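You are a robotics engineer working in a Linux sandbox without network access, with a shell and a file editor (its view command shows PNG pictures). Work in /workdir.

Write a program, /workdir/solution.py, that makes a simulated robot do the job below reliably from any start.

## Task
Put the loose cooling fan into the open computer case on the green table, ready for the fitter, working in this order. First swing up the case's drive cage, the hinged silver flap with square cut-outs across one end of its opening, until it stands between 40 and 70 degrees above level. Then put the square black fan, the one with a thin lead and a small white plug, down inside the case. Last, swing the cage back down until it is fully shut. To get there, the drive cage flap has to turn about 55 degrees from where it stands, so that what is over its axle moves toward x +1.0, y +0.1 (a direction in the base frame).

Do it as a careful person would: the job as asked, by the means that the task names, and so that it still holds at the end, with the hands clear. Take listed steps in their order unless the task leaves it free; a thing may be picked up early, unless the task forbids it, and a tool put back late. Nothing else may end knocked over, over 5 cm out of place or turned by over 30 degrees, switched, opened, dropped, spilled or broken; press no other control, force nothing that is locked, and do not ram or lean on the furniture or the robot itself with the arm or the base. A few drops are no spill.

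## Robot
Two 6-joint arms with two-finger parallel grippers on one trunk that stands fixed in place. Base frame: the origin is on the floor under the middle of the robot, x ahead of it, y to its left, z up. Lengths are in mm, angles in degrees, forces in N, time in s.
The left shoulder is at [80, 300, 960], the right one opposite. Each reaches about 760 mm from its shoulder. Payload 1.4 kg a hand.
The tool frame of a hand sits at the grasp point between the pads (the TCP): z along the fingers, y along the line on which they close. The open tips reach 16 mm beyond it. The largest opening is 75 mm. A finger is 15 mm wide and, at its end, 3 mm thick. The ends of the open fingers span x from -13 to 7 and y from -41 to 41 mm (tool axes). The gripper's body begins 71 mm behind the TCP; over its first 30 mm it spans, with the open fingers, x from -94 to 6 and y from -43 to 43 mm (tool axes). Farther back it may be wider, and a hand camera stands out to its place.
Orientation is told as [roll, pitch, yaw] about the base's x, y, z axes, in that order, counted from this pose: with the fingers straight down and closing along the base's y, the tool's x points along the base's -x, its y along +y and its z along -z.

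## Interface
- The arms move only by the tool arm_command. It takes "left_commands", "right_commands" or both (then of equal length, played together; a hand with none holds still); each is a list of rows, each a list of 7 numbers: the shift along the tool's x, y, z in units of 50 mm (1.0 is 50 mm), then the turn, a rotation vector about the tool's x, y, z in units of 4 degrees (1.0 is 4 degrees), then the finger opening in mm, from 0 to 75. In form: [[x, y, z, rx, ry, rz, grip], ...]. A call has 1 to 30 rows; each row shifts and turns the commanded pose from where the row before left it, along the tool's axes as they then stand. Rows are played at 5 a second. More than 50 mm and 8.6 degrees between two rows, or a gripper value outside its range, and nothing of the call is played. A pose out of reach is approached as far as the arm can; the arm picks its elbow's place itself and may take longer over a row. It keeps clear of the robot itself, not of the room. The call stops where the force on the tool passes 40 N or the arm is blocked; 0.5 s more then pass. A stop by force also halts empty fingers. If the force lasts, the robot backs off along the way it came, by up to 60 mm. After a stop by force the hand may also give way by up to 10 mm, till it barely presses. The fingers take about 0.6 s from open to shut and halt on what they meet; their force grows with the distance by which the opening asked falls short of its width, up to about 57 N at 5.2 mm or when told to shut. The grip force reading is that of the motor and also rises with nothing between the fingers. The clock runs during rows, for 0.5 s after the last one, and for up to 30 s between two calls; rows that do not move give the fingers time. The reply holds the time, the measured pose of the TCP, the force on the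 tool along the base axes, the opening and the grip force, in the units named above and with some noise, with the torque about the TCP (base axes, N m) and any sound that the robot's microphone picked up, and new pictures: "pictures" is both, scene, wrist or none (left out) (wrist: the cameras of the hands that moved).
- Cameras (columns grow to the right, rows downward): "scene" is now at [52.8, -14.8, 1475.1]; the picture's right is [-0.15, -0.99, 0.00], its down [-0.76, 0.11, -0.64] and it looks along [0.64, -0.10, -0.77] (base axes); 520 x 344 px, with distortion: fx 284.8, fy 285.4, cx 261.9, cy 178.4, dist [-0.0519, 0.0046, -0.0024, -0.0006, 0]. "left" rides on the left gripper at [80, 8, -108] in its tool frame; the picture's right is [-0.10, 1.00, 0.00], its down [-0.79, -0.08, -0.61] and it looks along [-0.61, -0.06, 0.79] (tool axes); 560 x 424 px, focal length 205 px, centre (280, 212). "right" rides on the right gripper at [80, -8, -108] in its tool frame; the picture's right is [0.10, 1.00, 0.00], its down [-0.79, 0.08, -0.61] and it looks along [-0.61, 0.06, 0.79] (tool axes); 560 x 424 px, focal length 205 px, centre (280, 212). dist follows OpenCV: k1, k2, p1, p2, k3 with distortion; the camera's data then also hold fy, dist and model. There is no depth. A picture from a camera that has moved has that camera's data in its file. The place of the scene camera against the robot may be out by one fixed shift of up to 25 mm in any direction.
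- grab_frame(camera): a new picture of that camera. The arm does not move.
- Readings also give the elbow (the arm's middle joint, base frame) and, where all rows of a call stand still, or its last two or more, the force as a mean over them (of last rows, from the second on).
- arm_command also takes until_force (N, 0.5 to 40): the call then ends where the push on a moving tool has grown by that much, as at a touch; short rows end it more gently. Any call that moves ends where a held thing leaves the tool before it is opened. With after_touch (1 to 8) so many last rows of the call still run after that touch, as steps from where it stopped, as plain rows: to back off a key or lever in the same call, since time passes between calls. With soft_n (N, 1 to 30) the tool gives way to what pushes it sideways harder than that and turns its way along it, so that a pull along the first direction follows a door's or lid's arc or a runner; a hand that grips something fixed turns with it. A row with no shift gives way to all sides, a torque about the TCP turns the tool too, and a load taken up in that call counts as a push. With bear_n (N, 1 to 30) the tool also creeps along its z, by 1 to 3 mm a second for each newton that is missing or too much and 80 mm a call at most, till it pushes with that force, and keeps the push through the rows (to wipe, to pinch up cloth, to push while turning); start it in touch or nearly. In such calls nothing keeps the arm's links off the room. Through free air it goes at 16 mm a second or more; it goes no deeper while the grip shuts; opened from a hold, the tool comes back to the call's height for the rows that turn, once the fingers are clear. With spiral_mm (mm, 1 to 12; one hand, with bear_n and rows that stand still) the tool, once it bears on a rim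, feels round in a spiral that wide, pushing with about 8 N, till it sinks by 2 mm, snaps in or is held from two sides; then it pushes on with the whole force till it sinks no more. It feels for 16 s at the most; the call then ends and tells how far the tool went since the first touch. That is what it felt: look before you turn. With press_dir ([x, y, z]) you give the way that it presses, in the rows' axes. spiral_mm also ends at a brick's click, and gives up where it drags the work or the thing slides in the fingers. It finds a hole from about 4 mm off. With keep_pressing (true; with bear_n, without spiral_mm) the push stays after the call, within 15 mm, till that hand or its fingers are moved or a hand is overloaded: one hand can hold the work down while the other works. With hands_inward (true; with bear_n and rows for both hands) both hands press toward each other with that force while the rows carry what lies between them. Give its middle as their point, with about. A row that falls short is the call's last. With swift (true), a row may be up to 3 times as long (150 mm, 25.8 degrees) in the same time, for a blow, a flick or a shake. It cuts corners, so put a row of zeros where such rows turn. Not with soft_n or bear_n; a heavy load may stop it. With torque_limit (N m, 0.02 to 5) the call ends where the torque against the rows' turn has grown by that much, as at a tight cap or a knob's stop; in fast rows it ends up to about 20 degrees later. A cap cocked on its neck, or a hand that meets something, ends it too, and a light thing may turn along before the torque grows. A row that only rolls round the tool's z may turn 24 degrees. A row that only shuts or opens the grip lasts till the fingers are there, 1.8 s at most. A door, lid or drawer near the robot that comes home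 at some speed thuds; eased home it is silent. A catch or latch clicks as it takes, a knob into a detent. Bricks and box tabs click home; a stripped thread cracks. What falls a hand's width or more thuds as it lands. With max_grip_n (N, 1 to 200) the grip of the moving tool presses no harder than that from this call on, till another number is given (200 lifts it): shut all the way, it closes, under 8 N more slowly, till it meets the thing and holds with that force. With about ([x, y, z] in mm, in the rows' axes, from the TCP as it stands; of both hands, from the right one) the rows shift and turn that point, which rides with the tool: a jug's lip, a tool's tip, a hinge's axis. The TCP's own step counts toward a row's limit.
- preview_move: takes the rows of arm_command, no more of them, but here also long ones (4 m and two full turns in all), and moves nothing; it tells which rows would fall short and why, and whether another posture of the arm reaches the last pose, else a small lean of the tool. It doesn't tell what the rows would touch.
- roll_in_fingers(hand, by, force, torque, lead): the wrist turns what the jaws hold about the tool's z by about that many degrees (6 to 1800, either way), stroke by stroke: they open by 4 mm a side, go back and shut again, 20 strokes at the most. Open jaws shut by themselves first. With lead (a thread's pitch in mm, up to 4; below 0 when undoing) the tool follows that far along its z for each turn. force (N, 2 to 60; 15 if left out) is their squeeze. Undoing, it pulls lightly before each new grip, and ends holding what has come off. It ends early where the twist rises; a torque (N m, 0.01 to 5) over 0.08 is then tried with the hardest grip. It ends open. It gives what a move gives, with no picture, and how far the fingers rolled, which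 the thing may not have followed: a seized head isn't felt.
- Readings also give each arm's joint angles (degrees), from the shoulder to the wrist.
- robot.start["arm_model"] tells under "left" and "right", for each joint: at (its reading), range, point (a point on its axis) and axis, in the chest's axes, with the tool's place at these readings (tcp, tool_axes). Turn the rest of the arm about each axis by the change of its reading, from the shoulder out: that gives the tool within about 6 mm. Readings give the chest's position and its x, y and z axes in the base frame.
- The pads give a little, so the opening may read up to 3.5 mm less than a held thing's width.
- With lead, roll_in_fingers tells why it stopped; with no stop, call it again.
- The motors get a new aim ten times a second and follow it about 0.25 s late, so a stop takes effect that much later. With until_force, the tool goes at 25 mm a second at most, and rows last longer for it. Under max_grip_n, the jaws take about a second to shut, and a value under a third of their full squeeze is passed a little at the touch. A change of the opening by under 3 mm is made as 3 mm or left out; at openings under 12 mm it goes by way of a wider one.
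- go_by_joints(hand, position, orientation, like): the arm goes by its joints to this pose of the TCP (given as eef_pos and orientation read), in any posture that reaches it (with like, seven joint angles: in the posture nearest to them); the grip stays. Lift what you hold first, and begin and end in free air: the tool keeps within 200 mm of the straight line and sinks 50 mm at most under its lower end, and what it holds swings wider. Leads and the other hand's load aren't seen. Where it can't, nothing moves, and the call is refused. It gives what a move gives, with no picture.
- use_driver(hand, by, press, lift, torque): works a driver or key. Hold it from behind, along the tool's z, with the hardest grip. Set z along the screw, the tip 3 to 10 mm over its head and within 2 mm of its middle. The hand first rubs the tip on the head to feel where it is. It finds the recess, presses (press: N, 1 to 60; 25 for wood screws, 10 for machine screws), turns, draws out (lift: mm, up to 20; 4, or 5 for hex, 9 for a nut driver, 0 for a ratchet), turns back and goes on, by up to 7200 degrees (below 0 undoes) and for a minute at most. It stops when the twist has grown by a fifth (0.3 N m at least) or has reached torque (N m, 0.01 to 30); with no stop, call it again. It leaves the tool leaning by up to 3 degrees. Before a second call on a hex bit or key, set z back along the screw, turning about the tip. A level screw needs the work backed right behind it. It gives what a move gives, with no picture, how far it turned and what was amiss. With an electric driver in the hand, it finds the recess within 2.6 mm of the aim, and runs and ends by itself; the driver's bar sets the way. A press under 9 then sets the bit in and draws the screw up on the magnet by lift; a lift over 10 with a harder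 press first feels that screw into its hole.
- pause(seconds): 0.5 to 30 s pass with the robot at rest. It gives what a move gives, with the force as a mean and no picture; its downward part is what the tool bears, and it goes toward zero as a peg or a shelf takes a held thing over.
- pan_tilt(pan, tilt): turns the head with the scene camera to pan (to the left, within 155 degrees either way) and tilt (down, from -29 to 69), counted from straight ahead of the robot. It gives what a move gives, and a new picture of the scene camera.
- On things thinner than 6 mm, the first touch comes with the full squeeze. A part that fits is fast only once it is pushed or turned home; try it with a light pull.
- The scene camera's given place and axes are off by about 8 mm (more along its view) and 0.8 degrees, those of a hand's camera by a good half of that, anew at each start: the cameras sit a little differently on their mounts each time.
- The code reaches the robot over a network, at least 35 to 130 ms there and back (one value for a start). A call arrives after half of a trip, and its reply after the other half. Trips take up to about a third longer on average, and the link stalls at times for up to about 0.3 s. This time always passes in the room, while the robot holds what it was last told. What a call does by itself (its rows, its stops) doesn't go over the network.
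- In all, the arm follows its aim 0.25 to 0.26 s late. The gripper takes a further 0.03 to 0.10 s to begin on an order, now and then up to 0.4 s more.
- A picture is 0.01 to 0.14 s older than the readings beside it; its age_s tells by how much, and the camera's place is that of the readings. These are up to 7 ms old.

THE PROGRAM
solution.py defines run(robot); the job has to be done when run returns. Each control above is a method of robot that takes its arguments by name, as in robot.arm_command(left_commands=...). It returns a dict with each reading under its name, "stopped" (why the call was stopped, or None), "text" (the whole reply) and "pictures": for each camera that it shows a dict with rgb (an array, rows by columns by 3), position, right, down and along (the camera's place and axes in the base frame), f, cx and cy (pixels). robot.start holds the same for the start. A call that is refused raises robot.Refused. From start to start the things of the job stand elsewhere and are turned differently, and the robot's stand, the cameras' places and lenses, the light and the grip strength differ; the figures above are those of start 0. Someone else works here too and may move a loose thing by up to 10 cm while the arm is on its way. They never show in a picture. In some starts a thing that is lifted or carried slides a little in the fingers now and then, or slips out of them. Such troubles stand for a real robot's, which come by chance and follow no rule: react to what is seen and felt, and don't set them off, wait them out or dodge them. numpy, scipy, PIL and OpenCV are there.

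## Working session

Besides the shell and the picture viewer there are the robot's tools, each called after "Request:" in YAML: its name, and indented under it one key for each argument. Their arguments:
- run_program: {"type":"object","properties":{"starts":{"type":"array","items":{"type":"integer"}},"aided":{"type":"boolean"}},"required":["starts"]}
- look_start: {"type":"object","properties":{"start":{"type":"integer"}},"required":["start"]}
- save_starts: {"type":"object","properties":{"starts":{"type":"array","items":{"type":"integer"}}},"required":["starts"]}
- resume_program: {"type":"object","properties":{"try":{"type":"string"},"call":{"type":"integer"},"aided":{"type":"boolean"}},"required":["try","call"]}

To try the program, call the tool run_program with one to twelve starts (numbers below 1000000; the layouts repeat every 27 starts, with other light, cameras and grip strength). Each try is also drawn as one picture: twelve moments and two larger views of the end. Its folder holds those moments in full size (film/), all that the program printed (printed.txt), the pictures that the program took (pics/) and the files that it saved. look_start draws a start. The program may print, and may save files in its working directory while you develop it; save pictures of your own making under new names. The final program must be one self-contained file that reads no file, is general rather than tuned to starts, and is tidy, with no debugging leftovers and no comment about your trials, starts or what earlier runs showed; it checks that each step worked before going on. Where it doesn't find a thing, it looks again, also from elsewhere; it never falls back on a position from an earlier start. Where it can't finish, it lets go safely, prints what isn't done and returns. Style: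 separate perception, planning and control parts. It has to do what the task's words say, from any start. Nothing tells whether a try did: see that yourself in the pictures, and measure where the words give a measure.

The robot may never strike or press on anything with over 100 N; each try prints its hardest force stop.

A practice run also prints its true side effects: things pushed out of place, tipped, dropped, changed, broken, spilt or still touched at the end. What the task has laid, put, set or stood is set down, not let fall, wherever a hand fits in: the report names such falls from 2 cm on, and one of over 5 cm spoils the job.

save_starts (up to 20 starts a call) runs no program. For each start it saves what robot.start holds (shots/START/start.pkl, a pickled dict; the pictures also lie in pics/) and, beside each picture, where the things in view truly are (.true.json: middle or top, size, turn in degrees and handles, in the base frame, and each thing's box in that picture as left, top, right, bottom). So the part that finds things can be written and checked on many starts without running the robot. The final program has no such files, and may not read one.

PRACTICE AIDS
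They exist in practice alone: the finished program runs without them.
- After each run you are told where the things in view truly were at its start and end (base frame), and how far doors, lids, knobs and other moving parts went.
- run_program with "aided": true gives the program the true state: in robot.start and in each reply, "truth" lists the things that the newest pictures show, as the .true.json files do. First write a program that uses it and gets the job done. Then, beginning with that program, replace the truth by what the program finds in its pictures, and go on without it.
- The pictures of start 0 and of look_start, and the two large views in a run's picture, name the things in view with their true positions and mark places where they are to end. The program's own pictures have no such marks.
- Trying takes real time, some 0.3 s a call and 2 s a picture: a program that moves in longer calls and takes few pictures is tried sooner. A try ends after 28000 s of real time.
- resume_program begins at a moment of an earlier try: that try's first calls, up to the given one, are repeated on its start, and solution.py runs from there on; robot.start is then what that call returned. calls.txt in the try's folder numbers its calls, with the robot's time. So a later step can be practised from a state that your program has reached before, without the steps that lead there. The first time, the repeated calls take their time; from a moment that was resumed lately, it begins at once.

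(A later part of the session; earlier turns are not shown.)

```bash
cd /workdir/dev; ls; cat b.sh; wc -l p?.py dbg.py; cat p0.py p5.py
```

```text
a.png
avg.py
b.png
b.sh
ba.pkl
ba.py
base.py
casefit.py
dbg.py
dv.py
e1.py
e10.py
e11.py
e12.py
e13.py
e14.py
e15.py
e16.py
e17.py
e18.py
e19.py
e2.py
e3.py
e4.py
e5.py
e6.py
e7.py
e8.py
e9.py
fanfit.py
fing.py
fingba.py
geo.py
hand.py
kin.py
lib.py
log.txt
m0.png
m1.png
m2.png
mk.sh
mock.py
mockpatch.py
mont.py
old
p0.py
p1.py
p2.py
p3.py
p4.py
p5.py
p6.py
p7.py
plot.py
pnp1.py
poses.pkl
ref.pkl
show.py
sweep.py
t1.py
t10.py
t11.py
t12.py
t2.py
t3.py
t4.py
t5.py
t6.py
t7.py
t8.py
t9.py
tab.py
x1.py
zoom.py
#!/bin/bash
cd /workdir/dev; ./mk.sh p0.py p1.py p2.py p3.py p4.py p5.py p6.py dbg.py p7.py
  103 p0.py
  109 p1.py
  211 p2.py
  109 p3.py
  108 p4.py
  217 p5.py
  118 p6.py
  285 p7.py
   47 dbg.py
 1307 total
"""Put the loose fan into the open computer case: lift the drive cage, set the fan down, shut the cage.

Lengths are in mm and angles in degrees. Poses are 4 x 4 matrices, in the base frame unless named otherwise.
"""
import itertools
from dataclasses import dataclass

import cv2
import numpy as np
from scipy import ndimage
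from scipy.spatial.transform import Rotation


# ----------------------------------------------------------------------------------------------
# Geometry
# ----------------------------------------------------------------------------------------------

def frame(position=(0, 0, 0), turn=(0, 0, 0)):
    """A pose from a position and a rotation vector."""
    pose = np.eye(4)
    pose[:3, :3] = cv2.Rodrigues(np.radians(np.array(turn, float)))[0]
    pose[:3, 3] = position
    return pose


def frames(positions, turns):
    """Many poses from rows of positions and of rotation vectors."""
    positions, turns = np.broadcast_arrays(np.asarray(positions, float), np.asarray(turns, float))
    poses = np.tile(np.eye(4), (len(positions), 1, 1))
    poses[:, :3, :3] = Rotation.from_rotvec(np.radians(turns)).as_matrix()
    poses[:, :3, 3] = positions
    return poses


def lattice(*axes):
    """All combinations of the values, one to a row."""
    return np.array(list(itertools.product(*axes)), float)


def turn_x(angle):
    return frame(turn=(angle, 0, 0))


def turn_y(angle):
    return frame(turn=(0, angle, 0))


def turn_z(angle):
    return frame(turn=(0, 0, angle))


def inverse(pose):
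    back = np.eye(4)
    back[:3, :3] = pose[:3, :3].T
    back[:3, 3] = -pose[:3, :3].T @ pose[:3, 3]
    return back


def carry(pose, points):
    """Points of the pose's own frame, told in its parent frame."""
    return np.asarray(points, float) @ pose[:3, :3].T + pose[:3, 3]


def shifted(pose, shift):
    return frame(shift) @ pose


def rotation_vector(pose):
    return np.degrees(Rotation.from_matrix(pose[:3, :3]).as_rotvec())


def gap(first, second):
    """Distance and angle between two poses."""
    step = inverse(first) @ second
    return np.linalg.norm(step[:3, 3]), np.linalg.norm(rotation_vector(step))


def blend(first, second, share):
    step = inverse(first) @ second
    return first @ frame(step[:3, 3] * share, rotation_vector(step) * share)


def yaw_of(pose):
    return np.degrees(np.arctan2(pose[1, 0] - pose[0, 1], pose[0, 0] + pose[1, 1]))


def upright(pose):
    """The pose with its lean taken out."""
    return frame(pose[:3, 3], (0, 0, yaw_of(pose)))


def unit(vectors):
    vectors = np.asarray(vectors, float)
    return vectors / np.maximum(np.linalg.norm(vectors, axis=-1, keepdims=True), 1e-9)


def box_corners(box):
    """The corners of a box given as (x0, x1, y0, y1, z0, z1)."""
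    return lattice(box[0:2], box[2:4], box[4:6])


FINGERS_DOWN = turn_y(180)



UNFIT = 1000
OPEN_ANGLE = 55
CARRY_HEIGHT = RIM_HEIGHT + LEAD_HANG


def case_solids(case, angle=None):
    """The case with its parts and, if an angle is given, its flap lifted by that much."""
    flap = [] if angle is None else [(case @ flap_pose(angle), box) for box in FLAP_BOXES]
    return [(case, box) for box in CASE_WALLS + CASE_PARTS] + flap


def table_solid(pose):
    """The table under a thing that stands on it."""
    return upright(pose), (-900, 900, -900, 900, -60, 0)


def strain(arm, poses, held, solids, room=25):
    """A cost for poses near a joint limit or a solid; UNFIT or more where they can't be taken."""
    slack = arm.slack(arm.joints(poses))
    costs = np.maximum(10 - slack, 0) ** 2 / 10 + np.where(slack < 1, 3 * UNFIT, 0)
    free = slack > -10
    distances = clearances(arm.balls(poses[free], held), solids)
    costs[free] += (20 * np.maximum(1 - distances / room, 0) ** 2).sum(axis=0) + UNFIT * (distances.min(axis=0) < 4)
    return costs


def optimise(cost_of, low, high, count=6000):
    """The values within the bounds that cost least, and their cost; cost_of takes rows of values."""
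    chance = np.random.default_rng(0)
    low, high = np.array(low, float), np.array(high, float)
    values = chance.uniform(low, high, (count, len(low)))
    for spread in (0.1, 0.06, 0.03, 0.015):
        best = values[np.argsort(cost_of(values))[:20]]
        varied = np.repeat(best, count // 80, axis=0)
        values = np.vstack([best, np.clip(varied + spread * (high - low) * chance.normal(size=varied.shape), low, high)])
    costs = cost_of(values)
    return values[costs.argmin()], costs.min()


def way_across(arm, start, goal, held, solids):
    """A way through free air, arched as much as the solids call for."""
    ways = {arch: arm.sweep(start, goal, arch) for arch in (0, 6, 12, 20, 30)}
    return ways[min(ways, key=lambda arch: strain(arm, np.array(ways[arch]), held, solids, 50).mean() + arch / 10)]


def plan_peek(arm, spot, solids):
    """A tool pose from which the hand's camera sees a spot on the table well, and its cost."""
    bearing = np.degrees(np.arctan2(*(spot[:3, 3] - arm.root)[1::-1]))
    liked, leeway = np.array([30, 0, 120, 0, 15]), np.array([15, 25, 25, 15, 20])

    def poses_at(values):
        turned = tool_poses(spot[:3, 3], bearing + values[:, 3], values[:, 4], 0)
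        return turned @ frames(-values[:, :3], (0, 0, 0))

    def cost_of(values):
        habit = (((values - liked) / leeway) ** 2).sum(axis=1)
        return habit + strain(arm, poses_at(values), hand_balls(75), solids, room=60)

    values, cost = optimise(cost_of, (0, -60, 100, -40, 0), (70, 60, 220, 40, 70), count=2000)
    return poses_at(values[None])[0], cost


@dataclass
class Stroke:
    """A way to work the flap: the tool's touch point stays at a contact point (x, z) of the flap's section.

    Its style is the place along the edge, within span, the tool's heading, and its tilt when shut and when open.
    """
    opening: float
    touch: tuple
    contact: tuple
    span: tuple

    def poses(self, case, styles, angle):
        along, heading, low, high = np.atleast_2d(styles).T
        points = np.column_stack(np.broadcast_arrays(self.contact[0], along, self.contact[1]))
        tilt = low + (high - low) * np.clip(angle / OPEN_ANGLE, 0, 1)
        return case @ tool_poses(carry(flap_pose(angle), points), heading, tilt, 90) @ frame(-np.array(self.touch))

    def angle_at(self, case, tool):
        """The flap's angle at which its contact point would lie by the tool's touch point."""
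        x, _, z = carry(inverse(case @ HINGE) @ tool, self.touch)
        return np.degrees(np.arctan2(z, -x) - np.arctan2(self.contact[1] - HINGE[2, 3], HINGE[0, 3] - self.contact[0]))

    def plan(self, arm, case, angles):
        """The style that suits the arm best at these angles."""
        balls, solids = hand_balls(self.opening), case_solids(case)

        def cost_of(styles):
            habit = (((styles - (np.mean(self.span), 0, 60, 68)) / (np.ptp(self.span) / 2, 10, 6, 8)) ** 2).sum(axis=1)
            return habit + sum(strain(arm, self.poses(case, styles, angle), balls, solids) for angle in angles)

        return optimise(cost_of, (self.span[0], -30, 48, 50), (self.span[1], 30, 72, 90), count=2000)[0]


# The lower of the open fingers goes in between the tray's walls; shut fingers lie over the edge.
LIFTING = Stroke(opening=64, touch=(0, -32, 16), contact=(42, 153), span=(24, 38))
LOWERING = Stroke(opening=0, touch=(0, -7, -9), contact=(22, 158), span=(-90, 55))


def pinch(wall, flip, lean):
    """The tool's pose in the fan's frame for pinching the top of a wall, leaning along that wall."""
    pose = FINGERS_DOWN @ turn_z(flip) @ turn_y(lean)
    tips = carry(pose, FINGERTIP)
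    lowest = tips[tips[:, 2].argmin()]
    middle = tips.mean(axis=0) + min(1, abs(lean) / 20) * (lowest - tips.mean(axis=0))
    return turn_z(wall) @ shifted(pose, (-middle[0], -FAN_WALL, ROTOR_TOP - lowest[2]))


def loaded_balls(grasp):
    """The balls of the hand and of the fan that it holds."""
    fan = np.column_stack([carry(inverse(grasp), FAN_BALLS[:, :3]), FAN_BALLS[:, 3]])
    return np.vstack([hand_balls(FAN_OPENING), fan])


def plan_placement(arm, case, angle, grasp):
    """The tool's pose that sets the fan on the board beside the cooler, as level as can be, and its cost."""
    held, solids = loaded_balls(grasp), case_solids(case, angle)

    def fans_at(values):
        fans = frames((0, 0, 0), values[:, 2:5] * (1, 1, 0)) @ frames((0, 0, 0), values[:, 2:5] * (0, 0, 1))
        depth = -((box_corners(FAN_BOX) - FAN_MIDDLE) @ fans[:, 2, :3].T).min(axis=0)
        fans[:, :3, 3] = np.column_stack([values[:, :2], BOARD_HEIGHT + depth]) - fans[:, :3, :3] @ FAN_MIDDLE
        return case @ fans, depth - FAN_MIDDLE[2]

    def cost_of(values):
        fans, sink = fans_at(values)
        return strain(arm, fans @ grasp, held, solids) + sink ** 2 / 60

    values, cost = optimise(cost_of, (-95, -135, -55, -55, -180), (0, -95, 55, 55, 180), count=20000)
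    return fans_at(values[None])[0][0] @ grasp, cost


def plan_grasp(arm, fan, case, angle):
    """The pinch that serves best both to take the fan up and to set it into the case; None if none does."""
    solids, costs = case_solids(case, angle) + [table_solid(fan)], {}
    for flip, lean in itertools.product((0, 180), range(-55, 6, 10)):
        placing = plan_placement(arm, case, angle, pinch(0, flip, lean))[1] + (lean / 12) ** 2 + flip / 4
        for wall in range(0, 360, 90):
            pose = fan @ pinch(wall, flip, lean)
            taking = strain(arm, np.array([pose, shifted(pose, (0, 0, 40))]), hand_balls(40), solids).sum()
            costs[wall, flip, lean] = taking + placing
    best = min(costs, key=costs.get)
    if DEBUG: print('grasp', best, round(costs[best]))
    return pinch(*best) if costs[best] < UNFIT else None


def way_up(arm, start, grasp, solids, rise, wish):
    """A clear way on which the fan rises from the tool's start pose, and its cost.

    On each level the fan may step aside and the hand may tip outward; wish gives a cost for the fan's places.
    """
    steps, tips = np.arange(-90, 91, 15), np.arange(0, 76, 5)
    shape = len(steps), len(steps), len(tips)
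    grid = lattice(steps, steps, tips)
    middle = carry(start @ inverse(grasp), FAN_MIDDLE)
    outward = unit(np.cross(middle - arm.root, (0, 0, 1)))
    level_poses = frames(middle + grid * (1, 1, 0), np.outer(grid[:, 2], outward)) @ shifted(start, -middle)
    levels = np.linspace(0, rise, round(rise / 20) + 1)
    totals = [np.where(grid.any(axis=1), np.inf, 0).reshape(shape)]
    sidestep = -0.3 * np.abs(np.mgrid[-1:2, -1:2, -1:2]).sum(axis=0)
    for level in levels[1:]:
        total = ndimage.grey_erosion(totals[-1], structure=sidestep, mode="constant", cval=np.inf).ravel()
        open_cells = total < total.min() + UNFIT
        poses = frame((0, 0, level)) @ level_poses[open_cells]
        total[open_cells] += strain(arm, poses, loaded_balls(grasp), solids, room=30)
        total[~open_cells] = np.inf
        total += wish(middle + grid * (1, 1, 0) + (0, 0, level))
        totals.append(total.reshape(shape))
    cells = [np.array(np.unravel_index(totals[-1].argmin(), shape))]
    for total in totals[-2::-1]:
        near = np.clip(cells[-1] + lattice(*[(0, -1, 1)] * 3).astype(int), 0, np.array(shape) - 1)
        cells.append(near[np.argmin(total[tuple(near.T)] + 0.3 * np.abs(near - cells[-1]).sum(axis=1))])
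    poses = level_poses[np.ravel_multi_index(np.transpose(cells[::-1]), shape)]
    return [shifted(pose, (0, 0, level)) for pose, level in zip(poses, levels)], totals[-1].min()


def fan_middle(case, tool, grasp):
    """The middle of the held fan in the case's frame."""
    return carry(inverse(case) @ tool @ inverse(grasp), FAN_MIDDLE)


def way_off_table(arm, case, angle, tool, grasp):
    """The tool's way up beside the case, away from the table's edge and from the flap, and its cost."""

    def wish(places):
        x, _, z = carry(inverse(case), places).T
        return (z > 100) * (x + 70) ** 2 / 800

    solids = case_solids(case, angle) + [table_solid(tool @ inverse(grasp))]
    return way_up(arm, tool, grasp, solids, CARRY_HEIGHT - fan_middle(case, tool, grasp)[2], wish)


def way_in(arm, case, angle, grasp, height):
    """The tool's way from where the fan is at this height over the table down to the board, and its cost.

    The fan keeps well within the rim till the plug has sunk below it, then moves beside the cooler.
    """
    placement, _ = plan_placement(arm, case, angle, grasp)

    def wish(places):
        x, y, z = carry(inverse(case), places).T
        lane = np.interp(z, (RIM_HEIGHT + 100, RIM_HEIGHT + 160), (-95, -65))
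        return (z > RIM_HEIGHT + 50) * (np.maximum(np.abs(x + 55) - 20, 0) ** 2 + (y - lane) ** 2) / 200

    rise = height - fan_middle(case, placement, grasp)[2]
    way, cost = way_up(arm, placement, grasp, case_solids(case, angle), rise, wish)
    return way[::-1], cost


def halved(way):
    """The way with a pose added halfway between any two."""
    return [blend(first, second, share) for first, second in zip(way, way[1:]) for share in (0.5, 1)]
```

```bash
cd /workdir/dev; cat p6.py p7.py
```

```text
# ----------------------------------------------------------------------------------------------
# Control
# ----------------------------------------------------------------------------------------------

class Hand:
    """Moves one hand by absolute poses and keeps its latest readings.

    pose is where the tool is, aim where it is told to be, and grasp its pose in the frame of a fan that it holds.
    """

    def __init__(self, robot, side):
        self.robot, self.side = robot, side
        self.arm = Kinematics(robot.start, side)
        self.read(robot.start)
        self.aim, self.grip, self.grasp = self.pose, 75.0, None
        self.stated_mount = inverse(self.pose) @ View.stated_pose(robot.start["pictures"][side])
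        self.mount, self.mount_share = self.stated_mount, 0.55

    def read(self, reply):
        self.reply = reply
        roll, pitch, yaw = reply[self.side + "_orientation"]
        turned = turn_z(yaw) @ turn_y(pitch) @ turn_x(roll) @ FINGERS_DOWN
        self.pose = frame(reply[self.side + "_eef_pos"]) @ turned @ self.arm.trim
        self.opening = reply[self.side + "_gripper_width"]

    def set_trim(self, trim):
        change = inverse(self.arm.trim) @ trim
        self.arm.trim, self.pose, self.aim = trim, self.pose @ change, self.aim @ change

    def align(self, seen, known):
        """Trims the readings so that a thing seen is turned as it is known to be; gives its pose then."""
        thing = inverse(self.pose) @ seen
        self.set_trim(self.arm.trim @ frame(turn=rotation_vector(inverse(self.pose) @ known @ inverse(thing))))
        return self.pose @ thing

    def play(self, rows, **options):
        """Plays rows in as many calls as needed; false if the robot stopped them."""
        for first in range(0, len(rows), 30):
            commands = {self.side + "_commands": [[float(x) for x in row] for row in rows[first:first + 30]]}
            self.read(self.robot.arm_command(**commands, **options))
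            if DEBUG: note_reply(self)
            if self.reply["stopped"]:
                if DEBUG: print('STOPPED', self.side, self.reply["stopped"], self.reply[self.side + '_force'])
                self.aim = self.pose
                return False
        return True

    def move(self, way, stride=35, grip=None, **options):
        """Leads the commanded pose through the poses of the way, stride mm a row at the most."""
        self.grip = self.grip if grip is None else grip
        rows = []
        for goal in way:
            start = self.aim
            distance, angle = gap(start, goal)
            count = int(max(distance / stride, angle / min(8, 0.4 * stride))) + 1
            for i in range(count):
                pose = blend(start, goal, (i + 1) / count)
                step = self.arm.trim @ inverse(self.aim) @ pose @ inverse(self.arm.trim)
                rows.append([*step[:3, 3] / 50, *rotation_vector(step) / 4, self.grip])
                self.aim = pose
        return self.play(rows, **options)

    def wait(self, rows=1, grip=None, **options):
        self.grip = self.grip if grip is None else grip
        return self.play([[0] * 6 + [self.grip]] * rows, **options)

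    def follow(self, way, stride, leash=45, gains=(1, 1, 1, 1, 1, 1)):
        """Goes from pose to pose, making up for the tool's trailing; false if something holds it back.

        The gains tell how much of the trailing is made up for, along and about the tool's axes.
        """
        for goal in way:
            lag = inverse(self.pose) @ self.aim
            lead = frame(lag[:3, 3] * gains[:3], rotation_vector(lag) * gains[3:])
            if not self.move([goal @ lead], stride) or gap(self.pose, self.aim)[0] > leash:
                return False
        return True

    def settle(self, goal, within=1.5, stride=15):
        """Corrects the command until the readings are at the goal; false if something holds it back."""
        for _ in range(4):
            if max(gap(self.pose, goal)) > within and not self.follow([goal], stride):
                return False
        return True

    def travel(self, goal, solids, grip=None):
        """Takes the empty hand through free air to the goal; false if it was stopped."""
        return self.move(way_across(self.arm, self.aim, goal, hand_balls(75), solids), grip=grip)

    def draw_back(self, back, up):
        """Stops pressing, then goes back along the fingers and upward."""
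        self.move([self.pose, shifted(self.pose @ frame((0, 0, -back)), (0, 0, up))], 15)

    def look(self):
        """A view from the hand's camera with the hand masked; a held fan is measured, then masked too."""
        self.wait(pictures="wrist")
        view = View(self.reply["pictures"][self.side], self.pose @ self.mount)
        for hull in hand_hulls(self.opening):
            view.cover(carry(self.pose, hull))
        if self.grasp is not None:
            fit = fit_fan(view, self.pose @ inverse(self.grasp), 4, 5)
            if DEBUG: print('  held fit', round(fit.share, 2), ps(self.grasp @ inverse(self.pose) @ fit.pose))
            if fit.share > GOOD_FIT:
                self.grasp = inverse(fit.pose) @ self.pose
            view.cover(carry(self.pose @ inverse(self.grasp), box_corners(FAN_BOX)), 8)
        if DEBUG: note_view(self, view)
        return view

    def calibrate(self):
        """Finds how the camera sits on the hand from the fingers' outline, unless that is known well."""
        if self.mount_share < 0.85:
            self.wait(pictures="wrist")
            fit = fit_fingers(View(self.reply["pictures"][self.side], self.stated_mount), self.opening)
            if DEBUG: print('calib', self.side, round(fit.share, 2), fit.pose[:3, 3].round(1))
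            if fit.share > self.mount_share:
                self.mount, self.mount_share = inverse(fit.pose) @ self.stated_mount, fit.share


class Unfinished(Exception):
    """A step of the job can't be done."""


PARKED = {"left": tool_pose((280, 470, 1050), 30, 20, 0), "right": tool_pose((350, -450, 1000), -25, 10, 0)}
SURVEY_POSES = [tool_pose((-110, -10, 270), -10, 45, 90), tool_pose((-120, 10, 300), -15, 50, 90)]
HEAD_POSES = [(0, 50), (-20, 47), (20, 47)]
ACROSS_EDGE = (0, 1, 1, 1, 0, 0)


class Job:
    """The steps of the job: the left hand works the flap, the right one moves the fan."""

    def __init__(self, robot):
        self.robot = robot
        self.left, self.right = Hand(robot, "left"), Hand(robot, "right")
        self.case, self.angle, self.floor = None, 0, None
        self.trail = []

    @property
    def solids(self):
        case = [] if self.case is None else case_solids(self.case, self.angle)
        return case + [table_solid(frame((0, 0, TABLE_HEIGHT)))]

    def park(self, hand):
        hand.set_trim(np.eye(4))
        hand.travel(PARKED[hand.side], self.solids, grip=75)

    def clear_view(self):
        """Raises both hands straight up, out of whatever they are in, and takes them aside."""
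        for hand in (self.left, self.right):
            hand.move([shifted(hand.pose, (0, 0, 115))], 20)
            hand.calibrate()
            self.park(hand)
            hand.calibrate()

    # Finding things

    def overviews(self):
        """Views of the scene camera that show the case, with its pose in them, from one head pose after another."""
        for pan, tilt in HEAD_POSES:
            reply = self.robot.pan_tilt(pan=pan, tilt=tilt)
            view = View(reply["pictures"]["scene"])
            fit = spot_case(view, self.angle)
            if DEBUG: note_scene(reply, view); print('scene', len(_views), round(fit.share, 2), ps(fit.pose))
            if fit.share > GOOD_FIT:
                yield view, upright(fit.pose)

    def find_case(self):
        for _, self.case in self.overviews():
            return
        raise Unfinished("the computer case is not to be seen")

    def sight_case(self, hand, angle, shift):
        """Corrects the case's place and the hand's trim by a look; gives the view, or None if it tells nothing."""
        view = hand.look()
        fit = fit_case(view, self.case, angle, shift)
        if DEBUG: print('  case fit', len(_views), round(fit.share, 2), fit.shown)
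        if fit.share < GOOD_FIT or fit.shown < 70:
            return None
        self.case = hand.align(fit.pose, self.case)
        view.pose = hand.pose @ hand.mount
        if DEBUG: print('     trim', rotation_vector(hand.arm.trim).round(1), ps(self.case))
        return view

    def survey(self):
        """Takes the case's place, the flap's angle and a picture of the case's floor with the left hand's camera."""
        for pose in SURVEY_POSES * 2:
            self.left.set_trim(np.eye(4))
            self.left.travel(self.case @ pose, self.solids, grip=0)
            view = self.sight_case(self.left, None, 18)
            if view:
                angle, share = measure_flap(view, self.case)
                if DEBUG: print('flap', angle, round(share, 2), 'true', flap_now(self.left))
                if share > 0.55:
                    self.angle, self.floor = angle, floor_picture(view, self.case)
                    return
            self.park(self.left)
            self.find_case()
        raise Unfinished("the drive cage can't be made out")

    def find_fan(self):
        """The fan's pose on the table, spotted from above and then looked at closely; None if it isn't there."""
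        hand = self.right
        for overview, case in self.overviews():
            overview.cover(carry(case, box_corners(CASE_BOX)), 1)
            for spot in spot_fans(overview, case[2, 3]):
                pose, cost = plan_peek(hand.arm, spot, self.solids)
                if cost < UNFIT and hand.travel(pose, self.solids):
                    view = hand.look()
                    view.cover(carry(self.case, box_corners(CASE_BOX)), 1)
                    fan = confirm_fan(view, spot)
                    if DEBUG: print('  ', fan_truth(hand))
                    if fan is not None:
                        return fan
            self.park(hand)
        return None

    # Working the flap

    def drive(self, stroke, style, goal, leash, stride):
        """Leads the left hand along the flap's arc, a few degrees at a time, to the goal or till it is held."""
        hand, holds = self.left, 0
        sense = np.sign(goal - stroke.angle_at(self.case, hand.pose))
        for _ in range(45):
            angle = stroke.angle_at(self.case, hand.pose)
            if DEBUG: print('   drive', round(angle, 1), ps(inverse(hand.pose) @ hand.aim))
            if sense * (goal - angle) < 2 or holds > 2:
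                return
            ahead = stroke.poses(self.case, style, angle + np.clip(goal - angle, -5, 5))
            if not hand.follow(ahead, stride, leash, ACROSS_EDGE):
                holds += 1 if hand.reply["stopped"] else 3

    def lift_flap(self):
        """Slips a finger under the flap's edge and swings it up."""
        hand, entry = self.left, self.angle - 17
        style = LIFTING.plan(hand.arm, self.case, (entry, self.angle, 30, OPEN_ANGLE + 5))

        def before_edge(distance):
            return LIFTING.poses(self.case, style, entry)[0] @ frame((0, 0, -distance))

        hand.travel(before_edge(60), self.solids, grip=LIFTING.opening)
        if not self.sight_case(hand, self.angle, 6):
            return
        if hand.follow([before_edge(d) for d in (45, 45, 32, 22, 12, 0)], 8, 35, ACROSS_EDGE):
            self.drive(LIFTING, style, OPEN_ANGLE, leash=75, stride=6)
            self.angle = max(self.angle, LIFTING.angle_at(self.case, hand.pose))
        hand.draw_back(60, 0)

    def lower_flap(self, goal):
        """Draws the flap down to about the goal; to shut it, it is eased home and pressed."""
        hand = self.left
        style = LOWERING.plan(hand.arm, self.case, np.linspace(goal, self.angle + 8, 4))
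        over = shifted(LOWERING.poses(self.case, style, self.angle)[0], (0, 0, 30))
        hand.travel(over @ frame((0, 0, -65)), self.solids, grip=LOWERING.opening)
        if hand.follow([over @ frame((0, 0, -d)) for d in (55, 25, 0)], 12, 45, ACROSS_EDGE):
            if self.angle > 15:
                self.drive(LOWERING, style, max(goal + 6, 15), leash=75, stride=6)
            if goal == 0:
                self.drive(LOWERING, style, -20, leash=32, stride=0.5)
        hand.draw_back(25, 40)

    def set_flap(self, goal, tolerance):
        """Turns the flap until it is seen to stand at the goal."""
        self.survey()
        for _ in range(5):
            if abs(self.angle - goal) > tolerance:
                if self.angle < goal:
                    self.lift_flap()
                else:
                    self.lower_flap(goal)
                self.survey()
        self.park(self.left)
        if abs(self.angle - goal) > tolerance:
            raise Unfinished(f"the drive cage stands at {self.angle:.0f} degrees instead of {goal}")

    # Moving the fan

    def holds_fan(self):
        return self.right.grasp is not None and self.right.opening > 0.5

    def take_fan(self, fan, grasp):
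        """Closes in on the fan by sight and pinches its wall; false if it has gone or isn't held."""
        hand = self.right
        hand.travel(shifted(fan @ grasp, (0, 0, 50)), self.solids, grip=40)
        for height, shift in ((40, 8), (20, 4)):
            hand.settle(shifted(fan @ grasp, (0, 0, height)))
            fit = fit_fan(hand.look(), fan, shift, 2.5)
            if DEBUG: print('  fan fit', len(_views), round(fit.share, 2), fit.shown, ps(fit.pose), fan_truth(hand))
            if fit.share < 0.55:
                return False
            fan = fit.pose
        hand.wait(3, grip=FAN_OPENING)
        hand.settle(shifted(fan @ grasp, (0, 0, 6)))
        hand.move([shifted(hand.aim, (0, 0, -18))], 3)
        hand.wait(5, grip=0)
        if DEBUG: print('pinched', hand.opening, ps(inverse(fan @ grasp) @ hand.pose))
        hand.grasp, self.trail = grasp, [hand.pose]
        return self.holds_fan()

    def carry_fan(self, way, stride, leash=45):
        """Follows the way as long as the fan is held and nothing holds the hand back."""
        for pose in way:
            free = self.right.follow([pose], stride, leash)
            if DEBUG: note_carry(self, pose, free)
            if not (free and self.holds_fan()):
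                return False
            self.trail.append(pose)
        return True

    def bring_fan(self):
        """Lifts the fan till its lead hangs clear of the rim and takes it over the case; false if it fails."""
        hand = self.right
        up, cost = way_off_table(hand.arm, self.case, self.angle, hand.pose, hand.grasp)
        if DEBUG: print('way up', round(cost))
        if cost >= 3 * UNFIT:
            return False
        hand.move([shifted(hand.aim, (0, 0, 25))], 8)
        if not (self.holds_fan() and self.carry_fan(up[2:-1:2] + up[-1:], 10)):
            return False
        down, cost = way_in(hand.arm, self.case, self.angle, hand.grasp, CARRY_HEIGHT)
        if DEBUG: print('way in', round(cost))
        across = way_across(hand.arm, hand.pose, down[0], loaded_balls(hand.grasp), self.solids)
        return cost < 3 * UNFIT and self.carry_fan(across[2:-1:3] + across[-1:], 12) and hand.wait(10)

    def lower_fan(self):
        """Lowers the fan, by sight while it is over the rim, till it touches down; false if it doesn't get there."""
        hand, sighted, way = self.right, False, []
        for height in range(CARRY_HEIGHT, RIM_HEIGHT + 60, -60):
            if not self.carry_fan(way[1:4], 8):
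                return False
            sighted = bool(self.sight_case(hand, self.angle, 12)) or sighted
            way, cost = way_in(hand.arm, self.case, self.angle, hand.grasp, height)
            if DEBUG: print('way in', height, round(cost), held_truth(self), 'to', fan_middle(self.case, way[-1], hand.grasp).round())
            if cost >= 3 * UNFIT:
                return False
        if sighted:
            self.carry_fan(way[:1] + halved(way + [shifted(way[-1], (0, 0, -20))]), 5, leash=40)
        if DEBUG: hand.look(); print('down', held_truth(self))
        return fan_middle(self.case, hand.pose, hand.grasp)[2] < 105

    def let_go(self, arrived):
        """Sets a held fan down, back on the table unless it has arrived, and takes the hand away."""
        hand = self.right
        while self.trail and self.holds_fan() and not arrived:
            hand.follow([self.trail.pop()], 10)
        hand.move([hand.pose], 5)
        hand.wait(5, grip=FAN_OPENING)
        hand.grasp = None
        while self.trail and clearances((hand.pose[None, None, :3, 3], 0), [(self.case, CASE_BOX)]) < 30:
            if self.trail[-1][2, 3] > hand.pose[2, 3]:
                hand.follow(self.trail[-1:], 10)
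            self.trail.pop()
        self.trail = []
        hand.draw_back(40, 30)
        if DEBUG: hand.look(); print('out', fan_truth(hand))
        self.park(hand)

    # The steps

    def open_cage(self):
        self.clear_view()
        self.find_case()
        self.set_flap(OPEN_ANGLE, tolerance=10)

    def put_fan_in(self):
        """Fetches the fan, again if it is lost, until it is seen to lie in the case."""
        empty = self.floor
        for _ in range(6):
            fan = self.find_fan()
            if fan is not None:
                grasp = plan_grasp(self.right.arm, upright(fan), self.case, self.angle)
                if grasp is None:
                    raise Unfinished("the fan lies where the hand can't take it")
                self.let_go(arrived=self.take_fan(fan, grasp) and self.bring_fan() and self.lower_fan())
            self.set_flap(OPEN_ANGLE, tolerance=12)
            if fan_has_come(empty, self.floor):
                return
            if fan is None:
                raise Unfinished("the fan is to be seen neither on the table nor in the case")
        raise Unfinished("the fan did not get into the case")

    def shut_cage(self):
        self.set_flap(0, tolerance=1)

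    def give_up(self):
        """Sets down what is held and takes both hands out of the way."""
        self.left.aim, self.right.aim = self.left.pose, self.right.pose
        self.let_go(arrived=False)
        self.left.draw_back(40, 30)
        self.park(self.left)


def run(robot):
    job = Job(robot)
    steps = [("swing the drive cage up", job.open_cage),
             ("put the fan into the case", job.put_fan_in),
             ("shut the drive cage", job.shut_cage)]
    for number, (_, step) in enumerate(steps):
        try:
            step()
        except (Unfinished, robot.Refused) as problem:
            print(f"Not done: {'; '.join(name for name, _ in steps[number:])}. Reason: {problem}.")
            job.give_up()
            return
```

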